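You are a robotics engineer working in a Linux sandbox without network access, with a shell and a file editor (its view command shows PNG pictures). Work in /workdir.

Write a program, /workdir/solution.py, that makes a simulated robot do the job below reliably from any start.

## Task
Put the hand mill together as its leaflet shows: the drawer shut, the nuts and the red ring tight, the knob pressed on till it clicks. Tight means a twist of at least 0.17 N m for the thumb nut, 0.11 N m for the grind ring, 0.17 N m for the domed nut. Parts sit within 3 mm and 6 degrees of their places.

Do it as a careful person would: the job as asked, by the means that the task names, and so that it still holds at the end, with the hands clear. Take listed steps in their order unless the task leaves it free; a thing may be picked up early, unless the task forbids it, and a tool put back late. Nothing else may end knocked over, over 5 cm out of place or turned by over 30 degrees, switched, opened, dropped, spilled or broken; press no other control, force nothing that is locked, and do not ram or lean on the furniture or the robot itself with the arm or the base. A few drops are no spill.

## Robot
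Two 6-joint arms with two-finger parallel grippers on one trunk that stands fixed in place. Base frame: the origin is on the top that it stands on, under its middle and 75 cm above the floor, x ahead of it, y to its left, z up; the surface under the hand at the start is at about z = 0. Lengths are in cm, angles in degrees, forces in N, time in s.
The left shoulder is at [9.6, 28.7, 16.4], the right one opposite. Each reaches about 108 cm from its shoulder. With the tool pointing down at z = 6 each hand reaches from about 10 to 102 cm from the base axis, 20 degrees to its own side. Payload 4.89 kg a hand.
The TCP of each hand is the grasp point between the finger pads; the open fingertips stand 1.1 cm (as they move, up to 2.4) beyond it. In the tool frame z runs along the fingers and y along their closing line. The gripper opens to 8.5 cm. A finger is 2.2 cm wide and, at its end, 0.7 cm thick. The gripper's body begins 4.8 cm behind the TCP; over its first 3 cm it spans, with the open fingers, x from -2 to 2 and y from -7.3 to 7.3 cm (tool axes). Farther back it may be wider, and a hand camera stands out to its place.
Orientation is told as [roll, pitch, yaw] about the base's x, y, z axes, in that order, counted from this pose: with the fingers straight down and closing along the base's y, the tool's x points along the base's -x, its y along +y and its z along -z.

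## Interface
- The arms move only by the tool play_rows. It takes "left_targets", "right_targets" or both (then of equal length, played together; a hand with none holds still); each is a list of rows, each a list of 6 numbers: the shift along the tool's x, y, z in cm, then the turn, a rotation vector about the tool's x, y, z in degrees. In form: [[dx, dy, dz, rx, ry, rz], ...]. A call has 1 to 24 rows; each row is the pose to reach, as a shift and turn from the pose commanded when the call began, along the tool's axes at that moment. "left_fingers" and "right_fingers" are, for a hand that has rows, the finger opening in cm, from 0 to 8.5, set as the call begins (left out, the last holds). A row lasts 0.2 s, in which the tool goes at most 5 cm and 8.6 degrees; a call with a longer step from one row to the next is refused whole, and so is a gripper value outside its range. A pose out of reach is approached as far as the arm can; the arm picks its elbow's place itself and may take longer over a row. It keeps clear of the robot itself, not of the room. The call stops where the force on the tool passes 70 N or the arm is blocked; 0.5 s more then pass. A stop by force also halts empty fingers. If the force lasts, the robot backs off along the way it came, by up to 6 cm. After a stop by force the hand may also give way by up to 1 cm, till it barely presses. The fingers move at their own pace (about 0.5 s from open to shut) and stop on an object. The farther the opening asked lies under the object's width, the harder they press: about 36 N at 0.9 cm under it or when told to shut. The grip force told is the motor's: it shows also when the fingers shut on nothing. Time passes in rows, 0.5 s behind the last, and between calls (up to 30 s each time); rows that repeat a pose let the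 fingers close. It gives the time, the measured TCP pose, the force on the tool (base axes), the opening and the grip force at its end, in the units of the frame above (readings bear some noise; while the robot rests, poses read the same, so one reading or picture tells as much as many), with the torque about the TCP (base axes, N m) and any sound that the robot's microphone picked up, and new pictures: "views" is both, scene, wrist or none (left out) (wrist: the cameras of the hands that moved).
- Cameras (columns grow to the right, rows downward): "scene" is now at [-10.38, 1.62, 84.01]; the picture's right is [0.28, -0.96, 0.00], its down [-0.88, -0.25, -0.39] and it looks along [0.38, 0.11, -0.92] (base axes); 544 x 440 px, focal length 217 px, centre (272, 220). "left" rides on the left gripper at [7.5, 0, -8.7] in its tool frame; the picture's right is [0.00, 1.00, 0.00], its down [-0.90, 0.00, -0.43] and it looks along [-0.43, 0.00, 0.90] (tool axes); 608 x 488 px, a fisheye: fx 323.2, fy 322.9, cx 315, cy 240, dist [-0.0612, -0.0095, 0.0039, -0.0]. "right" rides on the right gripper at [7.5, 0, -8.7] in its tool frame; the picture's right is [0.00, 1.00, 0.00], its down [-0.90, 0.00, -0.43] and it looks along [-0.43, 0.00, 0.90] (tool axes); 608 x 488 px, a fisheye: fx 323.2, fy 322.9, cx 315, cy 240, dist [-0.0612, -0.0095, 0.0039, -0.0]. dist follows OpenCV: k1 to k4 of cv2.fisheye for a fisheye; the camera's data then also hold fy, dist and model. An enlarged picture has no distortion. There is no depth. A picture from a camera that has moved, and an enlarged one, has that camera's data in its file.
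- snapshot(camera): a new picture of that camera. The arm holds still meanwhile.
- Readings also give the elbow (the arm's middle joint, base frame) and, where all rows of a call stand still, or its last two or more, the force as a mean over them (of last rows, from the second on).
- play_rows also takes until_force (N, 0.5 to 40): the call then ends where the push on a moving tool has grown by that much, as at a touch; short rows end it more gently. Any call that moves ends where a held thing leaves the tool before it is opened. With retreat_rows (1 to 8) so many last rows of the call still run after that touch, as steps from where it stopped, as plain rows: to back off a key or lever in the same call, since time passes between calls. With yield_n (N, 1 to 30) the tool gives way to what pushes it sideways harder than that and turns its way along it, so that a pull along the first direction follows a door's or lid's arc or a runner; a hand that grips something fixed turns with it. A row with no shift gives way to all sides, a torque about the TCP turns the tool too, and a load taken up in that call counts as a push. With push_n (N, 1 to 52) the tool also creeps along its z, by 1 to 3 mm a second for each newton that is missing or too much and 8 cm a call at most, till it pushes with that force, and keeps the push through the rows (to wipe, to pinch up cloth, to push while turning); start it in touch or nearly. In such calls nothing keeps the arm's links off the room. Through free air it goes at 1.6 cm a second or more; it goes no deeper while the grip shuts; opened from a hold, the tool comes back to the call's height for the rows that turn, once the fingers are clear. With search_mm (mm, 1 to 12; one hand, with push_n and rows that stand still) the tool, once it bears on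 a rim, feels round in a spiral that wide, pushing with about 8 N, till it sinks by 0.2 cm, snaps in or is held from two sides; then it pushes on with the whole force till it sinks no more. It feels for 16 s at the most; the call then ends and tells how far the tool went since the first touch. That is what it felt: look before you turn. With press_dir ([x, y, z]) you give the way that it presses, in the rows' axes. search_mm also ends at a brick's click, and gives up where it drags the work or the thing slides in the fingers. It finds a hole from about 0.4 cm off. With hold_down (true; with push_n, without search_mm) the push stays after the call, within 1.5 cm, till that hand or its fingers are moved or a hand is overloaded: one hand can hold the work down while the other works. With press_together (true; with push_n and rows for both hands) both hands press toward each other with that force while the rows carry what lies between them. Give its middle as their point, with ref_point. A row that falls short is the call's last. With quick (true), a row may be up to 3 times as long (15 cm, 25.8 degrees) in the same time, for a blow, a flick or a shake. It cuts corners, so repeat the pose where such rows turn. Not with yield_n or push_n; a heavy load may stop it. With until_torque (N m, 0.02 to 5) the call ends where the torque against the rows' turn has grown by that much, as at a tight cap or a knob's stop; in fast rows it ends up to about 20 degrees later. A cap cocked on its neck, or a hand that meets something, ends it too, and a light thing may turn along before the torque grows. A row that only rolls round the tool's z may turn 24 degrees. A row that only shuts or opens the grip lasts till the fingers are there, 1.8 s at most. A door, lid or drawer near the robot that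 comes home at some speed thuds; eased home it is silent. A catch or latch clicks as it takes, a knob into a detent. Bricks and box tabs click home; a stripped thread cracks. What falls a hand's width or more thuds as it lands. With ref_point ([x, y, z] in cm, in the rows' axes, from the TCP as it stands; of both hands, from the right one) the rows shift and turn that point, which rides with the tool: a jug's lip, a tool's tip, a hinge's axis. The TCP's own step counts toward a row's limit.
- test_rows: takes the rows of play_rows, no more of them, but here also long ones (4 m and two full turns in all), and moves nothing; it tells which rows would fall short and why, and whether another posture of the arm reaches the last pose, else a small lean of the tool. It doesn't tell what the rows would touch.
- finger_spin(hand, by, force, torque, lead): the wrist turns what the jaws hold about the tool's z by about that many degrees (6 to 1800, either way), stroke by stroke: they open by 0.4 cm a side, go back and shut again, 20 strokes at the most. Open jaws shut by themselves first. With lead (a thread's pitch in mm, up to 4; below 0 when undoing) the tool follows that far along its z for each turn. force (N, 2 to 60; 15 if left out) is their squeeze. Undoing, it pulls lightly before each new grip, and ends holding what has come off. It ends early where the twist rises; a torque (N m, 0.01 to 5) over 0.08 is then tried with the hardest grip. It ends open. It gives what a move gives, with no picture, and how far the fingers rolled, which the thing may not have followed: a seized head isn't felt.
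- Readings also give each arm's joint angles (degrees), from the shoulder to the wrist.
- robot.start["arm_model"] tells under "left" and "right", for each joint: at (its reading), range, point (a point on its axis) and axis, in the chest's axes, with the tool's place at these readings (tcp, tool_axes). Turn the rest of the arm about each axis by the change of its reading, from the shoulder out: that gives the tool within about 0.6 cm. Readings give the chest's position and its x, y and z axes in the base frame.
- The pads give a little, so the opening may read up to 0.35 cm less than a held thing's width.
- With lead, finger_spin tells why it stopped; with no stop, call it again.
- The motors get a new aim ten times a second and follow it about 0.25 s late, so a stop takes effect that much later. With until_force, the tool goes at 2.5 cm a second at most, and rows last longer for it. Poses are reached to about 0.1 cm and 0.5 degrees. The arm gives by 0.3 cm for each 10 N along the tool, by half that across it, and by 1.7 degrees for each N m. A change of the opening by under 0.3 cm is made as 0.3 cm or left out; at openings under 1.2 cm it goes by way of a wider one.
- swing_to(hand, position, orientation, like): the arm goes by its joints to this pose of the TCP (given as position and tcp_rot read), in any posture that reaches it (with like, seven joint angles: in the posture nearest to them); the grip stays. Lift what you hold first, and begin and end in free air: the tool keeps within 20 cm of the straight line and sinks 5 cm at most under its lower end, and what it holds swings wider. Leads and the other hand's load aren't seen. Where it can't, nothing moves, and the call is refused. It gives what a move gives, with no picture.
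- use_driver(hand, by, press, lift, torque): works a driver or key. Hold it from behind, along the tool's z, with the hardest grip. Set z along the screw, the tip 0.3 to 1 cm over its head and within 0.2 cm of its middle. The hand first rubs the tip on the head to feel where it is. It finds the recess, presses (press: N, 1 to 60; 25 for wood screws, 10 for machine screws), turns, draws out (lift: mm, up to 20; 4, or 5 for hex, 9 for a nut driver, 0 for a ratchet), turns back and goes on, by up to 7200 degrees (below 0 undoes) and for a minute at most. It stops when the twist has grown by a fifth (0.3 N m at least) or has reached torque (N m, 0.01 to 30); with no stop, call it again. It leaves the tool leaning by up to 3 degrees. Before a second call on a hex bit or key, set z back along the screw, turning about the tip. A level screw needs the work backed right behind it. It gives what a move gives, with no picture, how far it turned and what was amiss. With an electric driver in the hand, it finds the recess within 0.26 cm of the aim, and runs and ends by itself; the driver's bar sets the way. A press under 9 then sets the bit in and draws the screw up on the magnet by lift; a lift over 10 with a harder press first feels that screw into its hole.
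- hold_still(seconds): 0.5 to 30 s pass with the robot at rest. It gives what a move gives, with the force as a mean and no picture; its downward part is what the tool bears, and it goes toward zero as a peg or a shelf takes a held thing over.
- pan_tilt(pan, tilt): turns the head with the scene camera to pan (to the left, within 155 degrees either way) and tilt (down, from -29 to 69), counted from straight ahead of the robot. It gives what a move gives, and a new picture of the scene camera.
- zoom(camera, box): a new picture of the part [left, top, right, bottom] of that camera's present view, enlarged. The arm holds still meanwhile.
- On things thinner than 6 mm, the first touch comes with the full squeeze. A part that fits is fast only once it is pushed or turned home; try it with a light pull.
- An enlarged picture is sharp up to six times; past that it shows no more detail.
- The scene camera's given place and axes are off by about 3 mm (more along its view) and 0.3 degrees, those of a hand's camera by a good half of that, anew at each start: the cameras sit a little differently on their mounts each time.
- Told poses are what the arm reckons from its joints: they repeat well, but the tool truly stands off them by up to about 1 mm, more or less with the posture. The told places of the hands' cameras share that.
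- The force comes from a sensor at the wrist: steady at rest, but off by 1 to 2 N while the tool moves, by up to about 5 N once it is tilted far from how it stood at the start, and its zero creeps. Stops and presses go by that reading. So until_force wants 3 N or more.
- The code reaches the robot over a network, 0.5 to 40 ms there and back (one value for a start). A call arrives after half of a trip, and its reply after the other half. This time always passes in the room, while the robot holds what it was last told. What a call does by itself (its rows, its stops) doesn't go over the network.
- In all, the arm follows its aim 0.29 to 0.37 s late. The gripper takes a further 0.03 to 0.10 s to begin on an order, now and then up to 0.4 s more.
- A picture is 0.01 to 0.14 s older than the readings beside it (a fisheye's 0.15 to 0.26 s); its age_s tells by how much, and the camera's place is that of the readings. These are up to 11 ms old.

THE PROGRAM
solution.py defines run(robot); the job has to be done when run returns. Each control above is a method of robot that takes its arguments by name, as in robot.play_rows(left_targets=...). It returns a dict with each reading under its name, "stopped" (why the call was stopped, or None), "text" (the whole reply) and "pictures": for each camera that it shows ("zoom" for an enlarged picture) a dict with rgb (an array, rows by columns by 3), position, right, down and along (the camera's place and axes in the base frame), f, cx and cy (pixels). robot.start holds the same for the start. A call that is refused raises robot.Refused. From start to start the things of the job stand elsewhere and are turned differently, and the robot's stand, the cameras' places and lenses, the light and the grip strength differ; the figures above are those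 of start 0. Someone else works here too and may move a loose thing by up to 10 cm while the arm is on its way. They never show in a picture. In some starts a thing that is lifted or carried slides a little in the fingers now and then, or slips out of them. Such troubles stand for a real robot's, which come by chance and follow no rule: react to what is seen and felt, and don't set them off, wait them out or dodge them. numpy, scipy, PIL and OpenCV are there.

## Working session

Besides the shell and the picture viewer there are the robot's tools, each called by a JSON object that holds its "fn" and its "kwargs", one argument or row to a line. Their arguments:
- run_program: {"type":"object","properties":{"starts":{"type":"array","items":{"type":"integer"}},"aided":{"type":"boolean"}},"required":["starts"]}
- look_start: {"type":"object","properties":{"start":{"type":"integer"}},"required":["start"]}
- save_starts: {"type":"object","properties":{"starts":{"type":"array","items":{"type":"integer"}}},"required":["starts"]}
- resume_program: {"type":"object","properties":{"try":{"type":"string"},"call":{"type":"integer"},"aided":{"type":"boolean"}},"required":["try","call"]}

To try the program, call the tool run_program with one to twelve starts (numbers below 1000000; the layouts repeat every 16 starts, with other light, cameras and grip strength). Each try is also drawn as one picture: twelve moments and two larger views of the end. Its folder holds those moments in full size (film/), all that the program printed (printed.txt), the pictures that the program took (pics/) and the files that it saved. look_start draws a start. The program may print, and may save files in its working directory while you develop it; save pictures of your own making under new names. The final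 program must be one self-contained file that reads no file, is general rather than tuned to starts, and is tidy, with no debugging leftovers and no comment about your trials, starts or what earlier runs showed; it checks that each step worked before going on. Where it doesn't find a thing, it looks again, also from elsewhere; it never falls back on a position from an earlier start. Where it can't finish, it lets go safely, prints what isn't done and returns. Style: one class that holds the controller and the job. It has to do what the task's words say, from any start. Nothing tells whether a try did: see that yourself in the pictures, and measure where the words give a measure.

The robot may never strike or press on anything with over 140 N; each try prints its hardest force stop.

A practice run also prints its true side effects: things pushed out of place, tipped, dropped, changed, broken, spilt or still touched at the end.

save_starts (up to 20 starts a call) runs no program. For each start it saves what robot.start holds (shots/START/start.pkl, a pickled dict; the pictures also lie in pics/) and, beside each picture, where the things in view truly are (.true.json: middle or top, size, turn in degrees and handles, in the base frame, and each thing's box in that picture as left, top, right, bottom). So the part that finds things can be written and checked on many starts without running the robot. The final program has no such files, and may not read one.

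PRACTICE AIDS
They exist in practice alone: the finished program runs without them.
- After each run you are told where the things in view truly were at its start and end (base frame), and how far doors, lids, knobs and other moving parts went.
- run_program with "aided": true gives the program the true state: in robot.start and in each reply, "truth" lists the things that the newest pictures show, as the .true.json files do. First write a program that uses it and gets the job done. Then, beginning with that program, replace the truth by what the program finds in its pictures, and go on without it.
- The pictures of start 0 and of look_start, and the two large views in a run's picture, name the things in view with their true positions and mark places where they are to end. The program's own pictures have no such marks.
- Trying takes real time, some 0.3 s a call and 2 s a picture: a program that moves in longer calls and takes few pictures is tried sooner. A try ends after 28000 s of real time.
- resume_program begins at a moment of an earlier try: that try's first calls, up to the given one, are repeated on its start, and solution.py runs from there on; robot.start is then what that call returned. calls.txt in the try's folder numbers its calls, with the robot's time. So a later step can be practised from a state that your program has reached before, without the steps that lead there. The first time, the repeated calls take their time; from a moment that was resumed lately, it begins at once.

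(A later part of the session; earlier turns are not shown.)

```bash
cd /workdir && wc -l src/*.py && df -h /workdir | tail -1
```

```text
   255 src/00_head.py
   116 src/03_arm.py
   204 src/05_things.py
   190 src/10_robot.py
   233 src/20_fit.py
   202 src/25_find.py
   131 src/30_survey.py
   190 src/40_grip.py
   203 src/50_mount.py
   217 src/55_screw.py
   141 src/60_job.py
  2082 total
/dev/vda        252G   17G   66G  20% /
```

```bash
cd /workdir && cat src/00_head.py src/03_arm.py src/05_things.py
```

```text
"""Assembles the hand mill: drawer, spindle, burrs, hopper, bridge, nuts, ring, spring, collar, crank, knob.

Every thing is modelled as a few convex solids. The same solids are matched to the edges in the
pictures, tell what hides what, and keep the arms clear. Lengths are in cm, angles in degrees.
"""
import functools
import itertools
from types import SimpleNamespace as Record

import cv2
import numpy as np
from scipy.spatial import ConvexHull, cKDTree
from scipy.spatial.transform import Rotation

X, Y, Z = np.eye(3)
HANDS = ("left", "right")
inverse = np.linalg.inv


# ------------------------------------------------------------------ poses and cameras
def unit(v):
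    v = np.asarray(v, float)
    return v / (np.linalg.norm(v, axis=-1, keepdims=True) + 1e-12)


def dot(a, b):
    return (a * b).sum(-1)


def frame(place=(0, 0, 0), turn=(0, 0, 0)):
    """A 4 x 4 pose from a place and a rotation vector or matrix."""
    pose = np.eye(4)
    pose[:3, 3] = place
    pose[:3, :3] = turn if np.ndim(turn) == 2 else Rotation.from_rotvec(turn, degrees=True).as_matrix()
    return pose


def carry(pose, points):
    return np.asarray(points, float) @ pose[:3, :3].T + pose[:3, 3]


def shifted(pose, by):
    return frame(by) @ pose


def turned(pose, turn, about):
    return frame(about, turn) @ frame(-np.asarray(about, float)) @ pose


def turn_of(pose):
    return Rotation.from_matrix(pose[:3, :3]).as_rotvec(degrees=True)


def between(start, end, share):
    step = inverse(start) @ end
    return start @ frame(share * step[:3, 3], share * turn_of(step))


def gap(one, two):
    """How far two poses are apart, in cm and in degrees."""
    step = inverse(one) @ two
    return np.linalg.norm(step[:3, 3]), np.linalg.norm(turn_of(step))


def line(start, end, step=4.0, turn=7.0):
    count = int(np.divide(gap(start, end), (step, turn)).max()) + 1
    return np.array([between(start, end, (k + 1) / count) for k in range(count)])


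def yaw_of(pose):
    return np.degrees(np.arctan2(pose[1, 0], pose[0, 0]))


def flat(pose, height=0.0):
    """The pose set level at this height."""
    return frame((*pose[:2, 3], height), yaw_of(pose) * Z)


def angle(a, b):
    return np.degrees(np.arccos(np.clip(dot(unit(a), unit(b)), -1, 1)))


def wrap(degrees, period=360):
    return (degrees + period / 2) % period - period / 2


def heading(degrees):
    a = np.radians(degrees)
    return np.stack([np.cos(a), np.sin(a), np.zeros_like(a)], -1)


def hand_pose(place, yaw, lean=0.0):
    """The tool pointing down, its camera behind it as seen along yaw, leant about the closing line."""
    return frame(place, yaw * Z) @ frame(turn=(180 + lean) * Y)


def project(view, points):
    q = (points - view.pose[:3, 3]) @ view.pose[:3, :3]
    if view.dist is None:
        gain = 1 / np.maximum(q[..., 2], 1e-3)
    else:
        r = np.hypot(q[..., 0], q[..., 1]) + 1e-9
        t = np.arctan2(r, q[..., 2])
        gain = t * np.polyval([*view.dist[::-1], 1], np.minimum(t, 1.3) ** 2) / r
    return view.centre + view.f * q[..., :2] * gain[..., None]


def sight(view, pixels):
    """Unit rays through these pixels."""
    xy = (np.asarray(pixels, float) - view.centre) / view.f
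    r = np.linalg.norm(xy, axis=-1, keepdims=True) + 1e-9
    t = np.arctan(r)
    for _ in range(0 if view.dist is None else 8):
        t = r / np.polyval([*view.dist[::-1], 1], np.minimum(t, 1.3) ** 2)
    return np.concatenate([xy / r * np.sin(t), np.cos(t)], -1) @ view.pose[:3, :3].T


def at_height(view, pixels, z):
    rays, eye = sight(view, pixels), view.pose[:3, 3]
    return eye + rays * ((z - eye[2]) / np.minimum(rays[..., 2:], -1e-3))


def sample(image, pixels):
    pixels = np.asarray(pixels - 0.5, np.float32)
    return cv2.remap(image, pixels[..., 0], pixels[..., 1], cv2.INTER_LINEAR, borderMode=cv2.BORDER_REPLICATE)


def grid_round(middle, span, step):
    """Points on the table within the span of the middle, along x and y."""
    xs, ys = (m + np.arange(-(s // step), s // step + 1) * step for m, s in zip(middle, np.broadcast_to(span, 2)))
    return np.stack(np.meshgrid(xs, ys, [0]), -1).reshape(-1, 3)


def ramp(value, low, high):
    return np.clip((value - low) / (high - low), 0, 1)


# ------------------------------------------------------------------ solids
def solid(paint, corners, edges, skin, cloud, pose=np.eye(4)):
    """Edge rows: point, step along the edge, normals of both faces, sharp. Skin rows: point, normal, area.
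    The cloud covers the surface densely."""
    def posed(rows):
        rows = np.array(rows, float)
        vectors = rows[:, :-1].reshape(len(rows), -1, 3) @ pose[:3, :3].T
        vectors[:, 0] += pose[:3, 3]
        return np.column_stack([vectors.reshape(len(rows), -1), rows[:, -1]])
    corners = carry(pose, corners)
    planes = np.unique(ConvexHull(corners).equations.round(6), axis=0)
    return Record(paint=paint, corners=corners, planes=planes, edges=posed(edges), skin=posed(skin),
                  cloud=carry(pose, cloud))


def spread(low, high, step):
    count = max(1, int(abs(high - low) / step + 0.7))
    return low + (np.arange(count) + 0.5) / count * (high - low), (high - low) / count


def lathe(paint, profile, bores=(0, 0), at=(0, 0, 0), turn=(0, 0, 0)):
    """A convex turned solid. profile: (z, radius) upward; bores: the hole's radius below and above."""
    count = 48
    out, mid = heading(np.arange(count) * 360 / count), heading((np.arange(count) + 0.5) * 360 / count)
    along = np.cross(Z, out) * 2 * np.pi / count
    slopes = [-Z[[0, 2]]] + [unit([b[0] - a[0], a[1] - b[1]]) for a, b in itertools.pairwise(profile)] + [Z[[0, 2]]]
    edges, skin = [], []

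    def rows(*columns):
        return list(np.column_stack([np.broadcast_to(c, (count, np.shape(c)[-1])) for c in columns]))
    for (z, r), (a, b) in zip(profile, itertools.pairwise(slopes)):
        edges += rows(out * r + z * Z, along * r, out * a[0] + a[1] * Z, out * b[0] + b[1] * Z, [a @ b < 0.85])
    for ((z0, r0), (z1, r1)), n in zip(itertools.pairwise(profile), slopes[1:]):
        parts, step = spread(0, 1, 0.2 / np.hypot(z1 - z0, r1 - r0))
        for s in parts:
            r, z = r0 + s * (r1 - r0), z0 + s * (z1 - z0)
            rise = (out * (r1 - r0) + (z1 - z0) * Z) * step
            edges += rows(out * r + z * Z, rise, mid * n[0] + n[1] * Z, np.roll(mid, 1, 0) * n[0] + n[1] * Z, [0])
            skin += rows(out * r + z * Z, out * n[0] + n[1] * Z, [np.linalg.norm(rise[0]) * r * np.pi / 6])[::4]
    for (z, r), bore, n in zip((profile[0], profile[-1]), bores, (-Z, Z)):
        if bore:
            edges += rows(out * bore + z * Z, along * bore, n, n, [1])
        radii, step = spread(bore, r, 0.35)
        for radius in radii:
            skin += rows(out * radius + z * Z, n, [step * radius * np.pi / 6])[::4]
    corners = np.vstack([out[::3] * r + z * Z for z, r in profile])
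    return solid(paint, corners, edges, skin, [row[:3] for row in edges + skin], frame(at, turn))


def block(paint, xs, ys, zs, holes=()):
    """A box; holes: (x, y, radius) of bores along z."""
    spans, axes = np.array([xs, ys, zs], float), np.eye(3)
    step = max(0.2, np.ptp(spans, axis=1).max() / 30)
    edges, skin = [], []
    for i, j, k in ((0, 1, 2), (1, 2, 0), (2, 0, 1)):
        places, length = spread(*spans[i], step)
        for a, b in itertools.product((0, 1), repeat=2):
            start = spans[j, a] * axes[j] + spans[k, b] * axes[k]
            edges += [[*(start + s * axes[i]), *(length * axes[i]), *((2 * a - 1) * axes[j]),
                       *((2 * b - 1) * axes[k]), 1] for s in places]
        (us, du), (vs, dv) = spread(*spans[j], 2.5 * step), spread(*spans[k], 2.5 * step)
        for a, u, v in itertools.product((0, 1), us, vs):
            point = spans[i, a] * axes[i] + u * axes[j] + v * axes[k]
            if all(np.hypot(point[0] - x, point[1] - y) > r for x, y, r in holes):
                skin.append([*point, *((2 * a - 1) * axes[i]), du * dv])
    for (x, y, r), z, out in itertools.product(holes, (0, 1), heading(np.arange(0, 360, 10))):
        edges.append([*(r * out + [x, y, zs[z]]), *(np.cross(Z, out) * r * np.pi / 18), *np.tile((2 * z - 1) * Z, 2), 1])
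    grid = np.stack(np.meshgrid(*(np.linspace(a, b, int((b - a) / np.clip(0.3, step / 2, step)) + 2) for a, b in spans)), -1)
    cloud = grid[((grid == spans[:, 0]) | (grid == spans[:, 1])).any(-1)]
    for x, y, r in holes:
        cloud = cloud[np.hypot(cloud[:, 0] - x, cloud[:, 1] - y) > r]
    return solid(paint, list(itertools.product(*spans)), edges, skin, cloud)


def shape(*solids):
    corners = np.vstack([s.corners for s in solids])
    middle = (corners.min(0) + corners.max(0)) / 2
    return Record(solids=solids, corners=corners, middle=middle, size=np.linalg.norm(corners - middle, axis=1).max(),
                  planes=np.vstack([s.planes for s in solids]), edges=np.vstack([s.edges for s in solids]),
                  firsts=np.cumsum([0] + [len(s.planes) for s in solids[:-1]]),
                  skin=np.vstack([s.skin for s in solids]), cloud=np.vstack([s.cloud for s in solids]),
                  paints=np.concatenate([[s.paint] * len(s.skin) for s in solids]))


def thinned(points, count):
    """So many of the points, spread evenly, and how far the others lie from them at most."""
    picks, gaps = [], np.full(len(points), np.inf)
    while len(picks) < count:
        picks.append(points[gaps.argmax()])
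        gaps = np.minimum(gaps, np.linalg.norm(points - picks[-1], axis=1))
    return np.array(picks), gaps.max()


def distance(form, pose, points):
    """How far the points are outside the shape, at least; below 0 inside it."""
    local = (points - pose[:3, 3]) @ pose[:3, :3]
    return np.maximum.reduceat(local @ form.planes[:, :3].T + form.planes[:, 3], form.firsts, axis=-1).min(-1)


def seamless(form):
    """The shape without the edges at which its solids join flush."""
    points, one, two = form.edges[:, :3], 0.02 * form.edges[:, 6:9], 0.02 * form.edges[:, 9:12]
    left, right, out = (distance(form, np.eye(4), points + step) < 0 for step in (one - two, two - one, one + two))
    form.edges = form.edges[out | ~(left | right)]
    return form


def hidden(form, pose, points, eye, margin=-0.015):
    """Which of the points the shape, grown by the margin, hides from the eye."""
    normals, offsets = form.planes[:, :3] @ pose[:3, :3].T, form.planes[:, 3] - margin
    near = (points - pose[:3, 3]) @ normals.T + offsets
    far = (eye - pose[:3, 3]) @ normals.T + offsets
    crossing = near / (near - far + 1e-12)
    enter = np.where(near > 0, np.where(far < 0, crossing, 2), 0)
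    leave = np.where((near <= 0) & (far > 0), crossing, 1)
    return (np.maximum.reduceat(enter, form.firsts, axis=1) < np.minimum.reduceat(leave, form.firsts, axis=1)).any(1)


# ------------------------------------------------------------------ the arms, as balls
# The figures are those of the right arm; the left one is its mirror image.
SHOULDER = np.array([6.0, -42.0, 16.4])
UPPER_ARM, FOREARM, WRIST_SIDE, WRIST_OUT, HAND_LENGTH = 42.5, 39.2, 13.4, 10.0, 24.2
JOINT_RANGE = np.array([[-60, -80, 12, -60, 18, -170], [150, 100, 158, 265, 162, 170]])
SHOULDER_BALLS, UPPER_BALLS = 14, 22
MIRROR = {"left": np.array([1, -1, 1, 1]), "right": np.ones(4)}
HAND_CAMERA = frame((7.535, 0, -8.705), -25.5 * Y) @ frame(turn=90 * Z)


def joints_for(hand, poses, slack=0):
    """The joint angles for these tool poses, elbow up; not a number where there are none within the range."""
    poses = np.asarray(poses) * np.outer(MIRROR[hand], MIRROR[hand])
    x, z = poses[..., :3, 0], poses[..., :3, 2]
    wrist = poses[..., :3, 3] - HAND_LENGTH * z - SHOULDER
    with np.errstate(invalid="ignore"):
        pan = np.arctan2(wrist[..., 1], wrist[..., 0]) - np.arcsin(WRIST_SIDE / np.hypot(wrist[..., 0], wrist[..., 1]))
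        ahead, side = heading(np.degrees(pan)), heading(np.degrees(pan) + 90)
        out = unit(np.cross(z, side))
        end = wrist - WRIST_OUT * out
        far, high = dot(end, ahead), end[..., 2]
        elbow = np.arccos((far ** 2 + high ** 2 - UPPER_ARM ** 2 - FOREARM ** 2) / (2 * UPPER_ARM * FOREARM))
        lift = np.arctan2(far, high) - np.arctan2(FOREARM * np.sin(elbow), UPPER_ARM + FOREARM * np.cos(elbow))
        bend = (lift + elbow + np.arctan2(out[..., 2], dot(out, ahead)) + 1.3) % (2 * np.pi) - 1.3
        roll = np.arctan2(dot(np.cross(x, out), z), -dot(x, out))
        joints = np.degrees(np.stack([pan, lift, elbow, bend, np.arccos(dot(z, side)), roll], -1))
    inside = ((joints > JOINT_RANGE[0] - slack) & (joints < JOINT_RANGE[1] + slack)).all(-1, keepdims=True)
    return np.where(inside, joints, np.nan)


def arm_at(hand, joints):
    """The tool poses at these joint angles, and the arm's balls (x, y, z, radius)."""
    pan, lift, elbow, bend, nod, roll = np.radians(np.moveaxis(joints, -1, 0))[..., None]
    ahead, side = heading(joints[..., 0]), heading(joints[..., 0] + 90)
    upper, lower, out = (np.sin(a) * ahead + np.cos(a) * Z for a in (lift, lift + elbow, lift + elbow - bend + np.pi / 2))
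    z = np.sin(nod) * np.cross(side, out) + np.cos(nod) * side
    x = -np.cos(roll) * out - np.sin(roll) * np.cross(z, out)
    knee = SHOULDER + UPPER_ARM * upper
    end = knee + FOREARM * lower
    wrist = end + WRIST_SIDE * side + WRIST_OUT * out
    poses = np.zeros((*z.shape[:-1], 4, 4))
    poses[..., :3, :], poses[..., 3, 3] = np.stack([x, np.cross(z, x), z, wrist + HAND_LENGTH * z], -1), 1
    limbs = ((SHOULDER + 0 * side, side, 0, 16.5, 6.2), (SHOULDER + 13.8 * side, upper, 3, UPPER_ARM, 5.6),
             (knee, side, 0, 16.5, 6.4), (knee + 0.7 * side, lower, 3, FOREARM, 4.6), (end, side, -2, 13, 4.4),
             (wrist, out, -12.5, 0, 4.4), (wrist, z, -2.5, 9, 4.2))
    balls = [np.concatenate([start + s * way, np.full_like(pan, radius)], -1) for start, way, low, high, radius in limbs
             for s in np.linspace(low, high, int((high - low) / 3) + 2)]
    return poses * np.outer(MIRROR[hand], MIRROR[hand]), np.stack(balls, -2) * MIRROR[hand]


def looking_at(target, far, yaw, lean):
    """The tool's pose that has the target so far off in the middle of its camera's view."""
    return hand_pose(target, yaw, lean) @ frame(-carry(HAND_CAMERA, far * unit([0, -0.08, 1])))


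def fingertip(opening):
    """How far the fingertips stand beyond the TCP at this opening."""
    return np.sqrt(5.714 ** 2 - (opening / 2 - 0.49) ** 2) - 3.2045


def row_of_balls(start, end, radius, xs=(0,)):
    count = int(np.linalg.norm(np.subtract(end, start)) / radius) + 2
    return [[x, y, z, radius] for x in xs for y, z in np.linspace(start, end, count)]


@functools.cache
def gripper_balls(opening):
    pad, tip = opening / 2, fingertip(opening)
    knuckle = np.interp(opening, (0, 4, 8.5), (5.7, 6.3, 6.45)), np.interp(opening, (0, 4, 8.5), (-6.8, -7.9, -9.3))
    half = np.array(
        row_of_balls((pad + 0.35, tip - 0.35), (pad + 0.35, tip - 3.7), 0.35, (-0.75, -0.25, 0.25, 0.75))
        + row_of_balls((pad + 0.8, tip - 1.3), (pad + 0.8, tip - 4.3), 0.65, (-0.3, 0.3))
        + row_of_balls((pad + 0.8, tip - 4.3), (pad + 2.65, tip - 5.2), 0.7, (-0.7, 0.7))
        + row_of_balls((pad + 2.65, tip - 5.2), knuckle, 0.7, (-0.7, 0.7))
        + row_of_balls((pad + 0.8, tip - 4.5), (1.3, -8), 0.7, (-1.3, 0, 1.3))
        + row_of_balls(knuckle, (3, -8.5), 0.8)
        + row_of_balls((0.6, -6), (2.6, -9), 1.2, (-0.9, 0.9)))
    body = (row_of_balls((0, -11.3), (0, -14), 3.9) + row_of_balls((-0.7, -8.7), (0.7, -8.7), 1.4, (-4.1,))
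            + row_of_balls((0, -10.6), (0, -11), 1.9, (-3.8, 4.3, 6.1)) + row_of_balls((0, -9.7), (0, -10.6), 1.9, (8.1,)))
    return np.vstack([half, half * [1, -1, 1, 1], body])


def placed(poses, balls):
    centres = np.einsum("...ij,nj->...ni", poses[..., :3, :3], balls[:, :3]) + poses[..., None, :3, 3]
    return np.concatenate([centres, np.broadcast_to(balls[:, 3:], (*centres.shape[:-1], 1))], -1)


def apart(balls, others):
    """The least gap between two sets of balls, for each posture."""
    steps = balls[..., :, None, :3] - others[..., None, :, :3]
    return (np.sqrt(dot(steps, steps)) - balls[..., :, None, 3] - others[..., None, :, 3]).min((-1, -2))


def covers(balls, points, eye, margin):
    """For each point and ball: whether the ball, grown by the margin, lies between the point and the eye."""
    rays, centres = points - eye, balls[:, :3] - eye
    lengths = np.linalg.norm(rays, axis=1, keepdims=True)
    along = rays @ centres.T / lengths
    nearest = np.clip(along, 0, lengths)
    return dot(centres, centres) - nearest * (2 * along - nearest) < (balls[:, 3] + margin) ** 2


def behind(balls, points, eye, margin):
    return covers(balls, points, eye, margin).any(1)


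def strain(joints):
    """How awkward these postures are."""
    return (((joints - JOINT_RANGE.mean(0)) / np.ptp(JOINT_RANGE, axis=0) * 2) ** 4).sum(-1) * 0.6


OTHER = {"left": "right", "right": "left"}
BASES = np.array([[6, y, z, r] for y in (-42, 42) for z, r in ((2, 7.7), (8, 6.2), (14, 6.2), (19, 6.2))])
MAST = np.array([[x, 0, z, 4.6 if z < 18 else 3.6] for x, z in np.linspace((1, 1), (-13, 81), 21)])


# ------------------------------------------------------------------ the things
# Each part's origin is the middle of its underside. The case opens toward its -y, its posts stand on its x axis.
POST, CRANK_ARM, BOARD_TOP = 5.3, 7.5, 1.4
FLOOR, BUSHING, DECK, POST_TOP, POST_TIP, SPINDLE_TIP = 0.98, 6.4, 7.2, 11.8, 13.72, 18.2
TOPS = {"board": BOARD_TOP, "case": DECK}
SPINDLE_STAND = frame((8.0, 5.5, 0.4))
SHAPES = {
    "case": shape(
        block("walnut", (-6.4, 6.4), (-6.4, 6.4), (0, FLOOR)),
        block("walnut", (-5.4, -4.63), (-5.4, 5.4), (FLOOR, 6.2)),
        block("walnut", (4.63, 5.4), (-5.4, 5.4), (FLOOR, 6.2)),
        block("walnut", (-4.63, 4.63), (4.63, 5.4), (FLOOR, 6.2)),
        block("walnut", (-4.63, 4.63), (-5.4, -4.63), (4.9, 6.2)),
        block("walnut", (-6.4, 6.4), (-6.4, 6.4), (6.2, DECK), [(0, 0, 2.24)]),
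        *(lathe("brass", [(DECK, 0.6), (POST_TOP, 0.6)], at=(x, 0, 0)) for x in (-POST, POST)),
        *(lathe("steel", [(POST_TOP, 0.29), (13.6, 0.29), (POST_TIP, 0.2)], at=(x, 0, 0)) for x in (-POST, POST))),
    "drawer": seamless(shape(
        block("beech", (-4.13, 4.13), (-4.27, 4.5), (0, 0.42)),
        block("beech", (-4.51, -4.13), (-4.27, 4.85), (0, 3.42)),
        block("beech", (4.13, 4.51), (-4.27, 4.85), (0, 3.42)),
        block("beech", (-4.13, 4.13), (4.5, 4.85), (0, 3.42)),
        block("beech", (-4.51, 4.51), (-4.85, -4.27), (0, 3.78)),
        lathe("brass", [(4.85, 0.24), (5.9, 0.24)], at=(0, 0, 2.02), turn=90 * X),
        lathe("brass", [(5.9, 0.79), (6.65, 0.79)], at=(0, 0, 2.02), turn=90 * X))),
    "spindle": shape(
        lathe("steel", [(0, 0.42), (0.1, 0.5), (1.0, 0.5)]),
        lathe("steel", [(1.0, 0.8), (1.2, 0.8)]),
        lathe("steel", [(1.2, 0.5), (10.9, 0.5)]),
        block("steel", (-0.35, 0.35), (-0.35, 0.35), (10.9, 11.6)),
        lathe("steel", [(11.6, 0.29), (12.65, 0.29), (12.8, 0.2)])),
    "cone": shape(lathe("ivory", [(0, 1.37), (0.86, 1.29), (1.8, 0.86)], (0.62, 0.53))),
    "burr": shape(lathe("black", [(0, 2.08), (1.8, 2.08)], (1.585, 1.69))),
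    "hopper": shape(
        lathe("copper", [(0, 2.45), (1.0, 2.45)], (2.15, 0)),
        lathe("copper", [(1.0, 2.4), (3.2, 3.88), (4.2, 3.88)], (0, 3.7))),
    "bridge": shape(
        block("black", (-6.3, 6.3), (-1.2, 1.2), (0, 0.79), [(-POST, 0, 0.355), (POST, 0, 0.355), (0, 0, 0.53)]),
        lathe("steel", [(0.79, 0.825), (1.8, 0.825)], (0, 0.53))),
    "nut": shape(
        lathe("brass", [(0, 0.7), (0.42, 0.7)], (0.39, 0)),
        lathe("brass", [(0.42, 1.06), (1.4, 1.06)], (0, 0.33))),
    "ring": shape(lathe("red", [(0, 1.675), (1.4, 1.675)], (1.01, 0.55))),
    "spring": shape(lathe("steel", [(0, 0.71), (1.1, 0.71)], (0.57, 0.57))),
    "collar": shape(lathe("white", [(0, 1.1), (0.82, 1.1)], (0.55, 0.55))),
    "crank": shape(
        lathe("black", [(0, 1.0), (0.78, 1.0)]),
        block("black", (0.8, 7.0), (-0.58, 0.58), (0, 0.78)),
        lathe("black", [(0, 0.8), (0.78, 0.8)], at=(CRANK_ARM, 0, 0)),
        lathe("steel", [(0.78, 0.3), (2.1, 0.3), (2.2, 0.22)], at=(CRANK_ARM, 0, 0)),
        block("black", (-0.374, 0.374), (-0.374, 0.374), (0, 0.78))),
    "dome": shape(
        lathe("steel", [(0, 0.7), (0.47, 0.7)], (0.39, 0)),
        lathe("steel", [(0.47, 1.17), (1.32, 1.17), (1.55, 0.75), (1.7, 0.25)])),
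    "knob": shape(lathe("walnut", [(0, 0.9), (1.5, 1.32), (2.45, 1.36), (2.8, 0.9), (3.0, 0.3)], (0.38, 0))),
    "board": shape(
        block("beech", (-10.75, 10.75), (-8.5, 8.5), (0, BOARD_TOP)),
        *(lathe("beech", [(BOARD_TOP, r), (2.1, r)], at=(x, y, 0))
          for x, y, r in ((-2.7, 5.5, 0.45), (2.7, 5.5, 0.42), (-8.05, -6.0, 0.28)))),
    "leaflet": shape(block("paper", (-15.25, 15.25), (-21, 21), (0, 0.1))),
}
# Where the fingers hold a round part: the height, and the width there.
BANDS = {"spindle": (9.3, 1.0), "cone": (0.45, 2.75), "burr": (0.9, 4.2), "hopper": (3.7, 7.8), "nut": (0.9, 2.2),
         "ring": (0.7, 3.4), "spring": (0.6, 1.5), "collar": (0.42, 2.2), "dome": (0.9, 2.35), "knob": (2.0, 2.75)}
# The parts in the leaflet's order: where each sits along the case's x, the height of its seat, how far above
# the seat it may come to rest when it is put on, and the height of the tip or hole that it has to find.
PLACES = {"spindle": (0, 5.4, 0, BUSHING), "cone": (0, 6.6, 0.5, SPINDLE_TIP), "burr": (0, 6.6, 0.1, SPINDLE_TIP),
          "hopper": (0, 7.6, 0, SPINDLE_TIP), "bridge": (0, POST_TOP, 0, SPINDLE_TIP),
          "first nut": (POST, 12.6, 0.6, POST_TIP), "second nut": (-POST, 12.6, 0.6, POST_TIP),
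          "ring": (0, 12.7, 0.4, SPINDLE_TIP), "spring": (0, 14.1, 0, SPINDLE_TIP), "collar": (0, 15.25, 0, SPINDLE_TIP),
          "crank": (0, 16.25, 0.05, SPINDLE_TIP), "dome": (0, 17.0, 0.6, SPINDLE_TIP), "knob": (CRANK_ARM, 17.0, 0, 18.4)}
DRAWER_SHUT = frame((0, -0.28, FLOOR))
# The pitch of each thread, and the twist in N m that counts as tight.
THREADS = {"nut": (0.1, 0.17), "ring": (0.15, 0.11), "dome": (0.1, 0.17)}
MAKESHIFT = 2.0
REVERSIBLE = ("spring", "collar")
# The parts in the order of search, the most striking first, with the agreement of edges to be expected of each.
CLARITY = {"spindle": 0.5, "drawer": 1.6, "hopper": 1.5, "ring": 1.0, "bridge": 0.9, "crank": 0.7, "burr": 1.3, "knob": 0.55,
           "first nut": 0.7, "second nut": 0.7, "collar": 1.2, "cone": 0.9, "dome": 0.55, "spring": 0.75}

# Colours against the table's: the logs of red / green, green / blue and brightness, then how much each varies.
PAINTS = {"walnut": (0.35, 0.27, -0.7, 0.09, 0.1, 0.6), "beech": (0.25, 0.4, -0.1, 0.08, 0.1, 0.5),
          "brass": (0.26, 0.9, -0.3, 0.14, 0.3, 0.8), "red": (0.9, 0.06, -0.4, 0.28, 0.16, 0.7),
          "copper": (0.55, 0.42, -0.7, 0.18, 0.22, 1.0), "paper": (0.03, 0.05, 0.7, 0.09, 0.1, 0.35),
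          "ivory": (0.04, 0.08, 0.2, 0.08, 0.09, 0.5), "white": (0.02, 0.03, 0.45, 0.08, 0.08, 0.5),
          "steel": (0.02, 0.03, 0.1, 0.14, 0.18, 0.7), "black": (0.02, 0, -1.1, 0.12, 0.12, 0.55)}


@functools.cache
def sides_of(kind):
    """The tilts, other than upright and upside down, at which a round part rests on a side of its outline."""
    corners = SHAPES[kind].corners
    outline = ConvexHull(corners[np.abs(corners[:, 1]) < 1e-6][:, [0, 2]])
    return {round(angle(-row[:2], (0, 1))) for row in outline.equations} - {0, 180}


@functools.cache
def tilts_of(kind):
    """The ways a thing may lie, as rotation vectors, the usual one first. A round part may also lean on something."""
    if kind in BANDS and kind != "spindle":
        leans = [tilt for tilt in (20, 40, 62, 140) if all(abs(tilt - side) > 9 for side in sides_of(kind))]
        return [(tilt, 0, 0) for tilt in (0, 180, *sides_of(kind), *leans) if tilt <= 90 or kind not in REVERSIBLE]
    tilts = {"leaflet": [-60 * Y], "spindle": [90 * X], "bridge": np.outer((0, 90, 165), X),
             "crank": [0 * X, 90 * X, -90 * X, 180 * unit([1, 0, 0.09])]}
    return [tuple(tilt) for tilt in tilts.get(kind, [0 * X])]


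def resting(kind, tilt, yaw=0, place=(0, 0, 0)):
    """The pose with this tilt and yaw in which a thing lies on the place."""
    form, pose = SHAPES[kind], frame(turn=yaw * Z) @ frame(turn=tilt)
    return shifted(pose, np.subtract(place, [*carry(pose, form.middle)[:2], carry(pose, form.corners)[:, 2].min()]))


@functools.cache
def probes_of(kind, tilt):
    """Where to test colours: points of the skin with their normals and paints, then points just round the thing."""
    form, pose = SHAPES[kind], resting(kind, tilt)
    points, normals = carry(pose, form.skin[:, :3]), form.skin[:, 3:6] @ pose[:3, :3].T
    weights = form.skin[:, 6] * (normals[:, 2] > -0.7) * (distance(form, pose, points + 0.05 * normals) > 0)
    for paint in set(form.paints):
        weights[form.paints == paint] /= weights[form.paints == paint].sum() ** 0.3
    random = np.random.default_rng(0)
    picks = random.choice(len(points), 70, p=weights / weights.sum())
    cloud, away = carry(pose, form.cloud), min(0.9 + 0.06 * form.size, 1.5)
    halo = random.choice(cloud, 4000) + away * heading(random.uniform(0, 360, 4000))
    halo = halo[np.argsort(-cKDTree(cloud[:, :2]).query(halo[:, :2])[0])[:40]]
    paints = [list(PAINTS).index(paint) for paint in [*form.paints[picks], *form.paints[[0] * len(halo)]]]
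    return Record(points=np.vstack([points[picks], halo]) @ pose[:3, :3] + inverse(pose)[:3, 3],
                  normals=np.vstack([form.skin[picks, 3:6], np.tile(pose[2, :3], (len(halo), 1))]),
                  paints=np.array(paints), on=np.arange(len(paints)) < len(picks))


def bay_gaps(poses, points):
    """For each pose of the case: how far each point is from the case, and from the drawer's lane before it."""
    x, y, _ = np.moveaxis((points - poses[..., None, :3, 3]) @ poses[..., :3, :3], -1, 0)
    return np.array([np.maximum(abs(x), abs(y)) - 6.4, np.maximum(abs(x) - 4.5, abs(y + 12.5) - 6.1)])


def kind_of(name):
    return name.split()[-1]


def new_thing(name, pose):
    """grip: its pose in the tool's axes while it is held; fitted: whether it sits on the mill."""
    return Record(name=name, kind=kind_of(name), form=SHAPES[kind_of(name)], pose=pose, grip=None, fitted=False)


def tilt_of(pose):
    return angle(pose[:3, 2], Z)


def tidied(kind, pose):
    """The same pose of a round part, with its x axis level and, if it is alike at both ends, its z axis upward."""
    if kind not in BANDS:
        return pose
    axis, middle = pose[:3, 2] * (-1 if kind in REVERSIBLE and pose[2, 2] < 0 else 1), SHAPES[kind].middle
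    across = unit(np.cross(Z, axis) + 1e-9 * X)
    return frame(carry(pose, middle), np.column_stack([across, np.cross(axis, across), axis])) @ frame(-middle)


@functools.cache
def load_balls(kind):
    points, radius = thinned(SHAPES[kind].cloud, 70 if SHAPES[kind].size > 3 else 30)
    return np.column_stack([points, np.full(len(points), radius / 2)])


def likenesses(kind):
    """The turns that leave a part as it was."""
    turns = [frame(turn=yaw * Z) for yaw in range(0, 360, 15 if kind in BANDS else 180 if kind == "bridge" else 360)]
    return np.array(turns)


@functools.cache
def grips_of(kind):
    """The ways to hold a part: the point between the pads, the width there, the tool's pose, and a cost.
    Those that cost MAKESHIFT or more only serve to set the part aside."""
    round_about = range(0, 360, 30)
    if kind in BANDS:
        height, width = BANDS[kind]
        spots = [(z * Z, 0, width, 0) for z in ((height, 6.5) if kind == "spindle" else [height])]
    elif kind == "case":
        spots = [((x, 0, 10.2), yaw, 1.18, 0) for x in (-POST, POST) for yaw in (90, 270)]
    elif kind == "drawer":
        spots = [((x, -2.8, 2.8), yaw, 0.38, 0) for x in (-4.32, 4.32) for yaw in (90, 270)]
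        spots += [((0, y, 2.8), yaw, width, MAKESHIFT) for y, width in ((4.68, 0.35), (-4.56, 0.58)) for yaw in (0, 180)]
        spots += [((0, -6.3, 2.02), yaw, 1.58, MAKESHIFT + 1) for yaw in (90, 270)]
    elif kind == "bridge":
        spots = [((x, 0, 0.4), yaw, 2.4, 0.1 * abs(x)) for x in (0, 2.9, -2.9) for yaw in (0, 180)]
        spots += [(1.35 * Z, yaw, 1.65, MAKESHIFT) for yaw in round_about]
    else:
        spots = [((x, 0, 0.4), yaw, 1.16, 0.1 * (x - 2.6)) for x in (2.6, 4.0, 5.2) for yaw in (0, 180)]
        spots += [((x, 0, z), yaw, width, MAKESHIFT) for yaw in round_about
                  for x, z, width in ((0, 0.4, 2.0), (CRANK_ARM, 0.4, 1.6), (CRANK_ARM, 1.6, 0.6))]
    grips = []
    for (point, yaw, width, cost), lean, depth, aside in itertools.product(
            spots, range(-180, 180, 15), (1.3, 0.9, 0.65, 0.45, 0.2, 0.05), (0, -0.55, 0.55)):
        if (lean % 180 or not aside) and (kind in BANDS or abs(lean) <= 45 or depth in (0.9, 0.45) and not aside):
            pose = hand_pose(point, yaw, lean) @ frame((-aside, 0, depth - fingertip(width)))
            balls = placed(pose, gripper_balls(round(width, 1)))
            if kind in BANDS or (distance(SHAPES[kind], np.eye(4), balls[:, :3]) > balls[:, 3] - 0.12).all():
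                more = (1.3 - depth) + abs(aside) / 2 + MAKESHIFT * (kind not in BANDS and abs(lean) > 45)
                grips.append(Record(point=np.array(point), width=width, lean=lean, pose=pose, cost=cost + more))
    return grips
```

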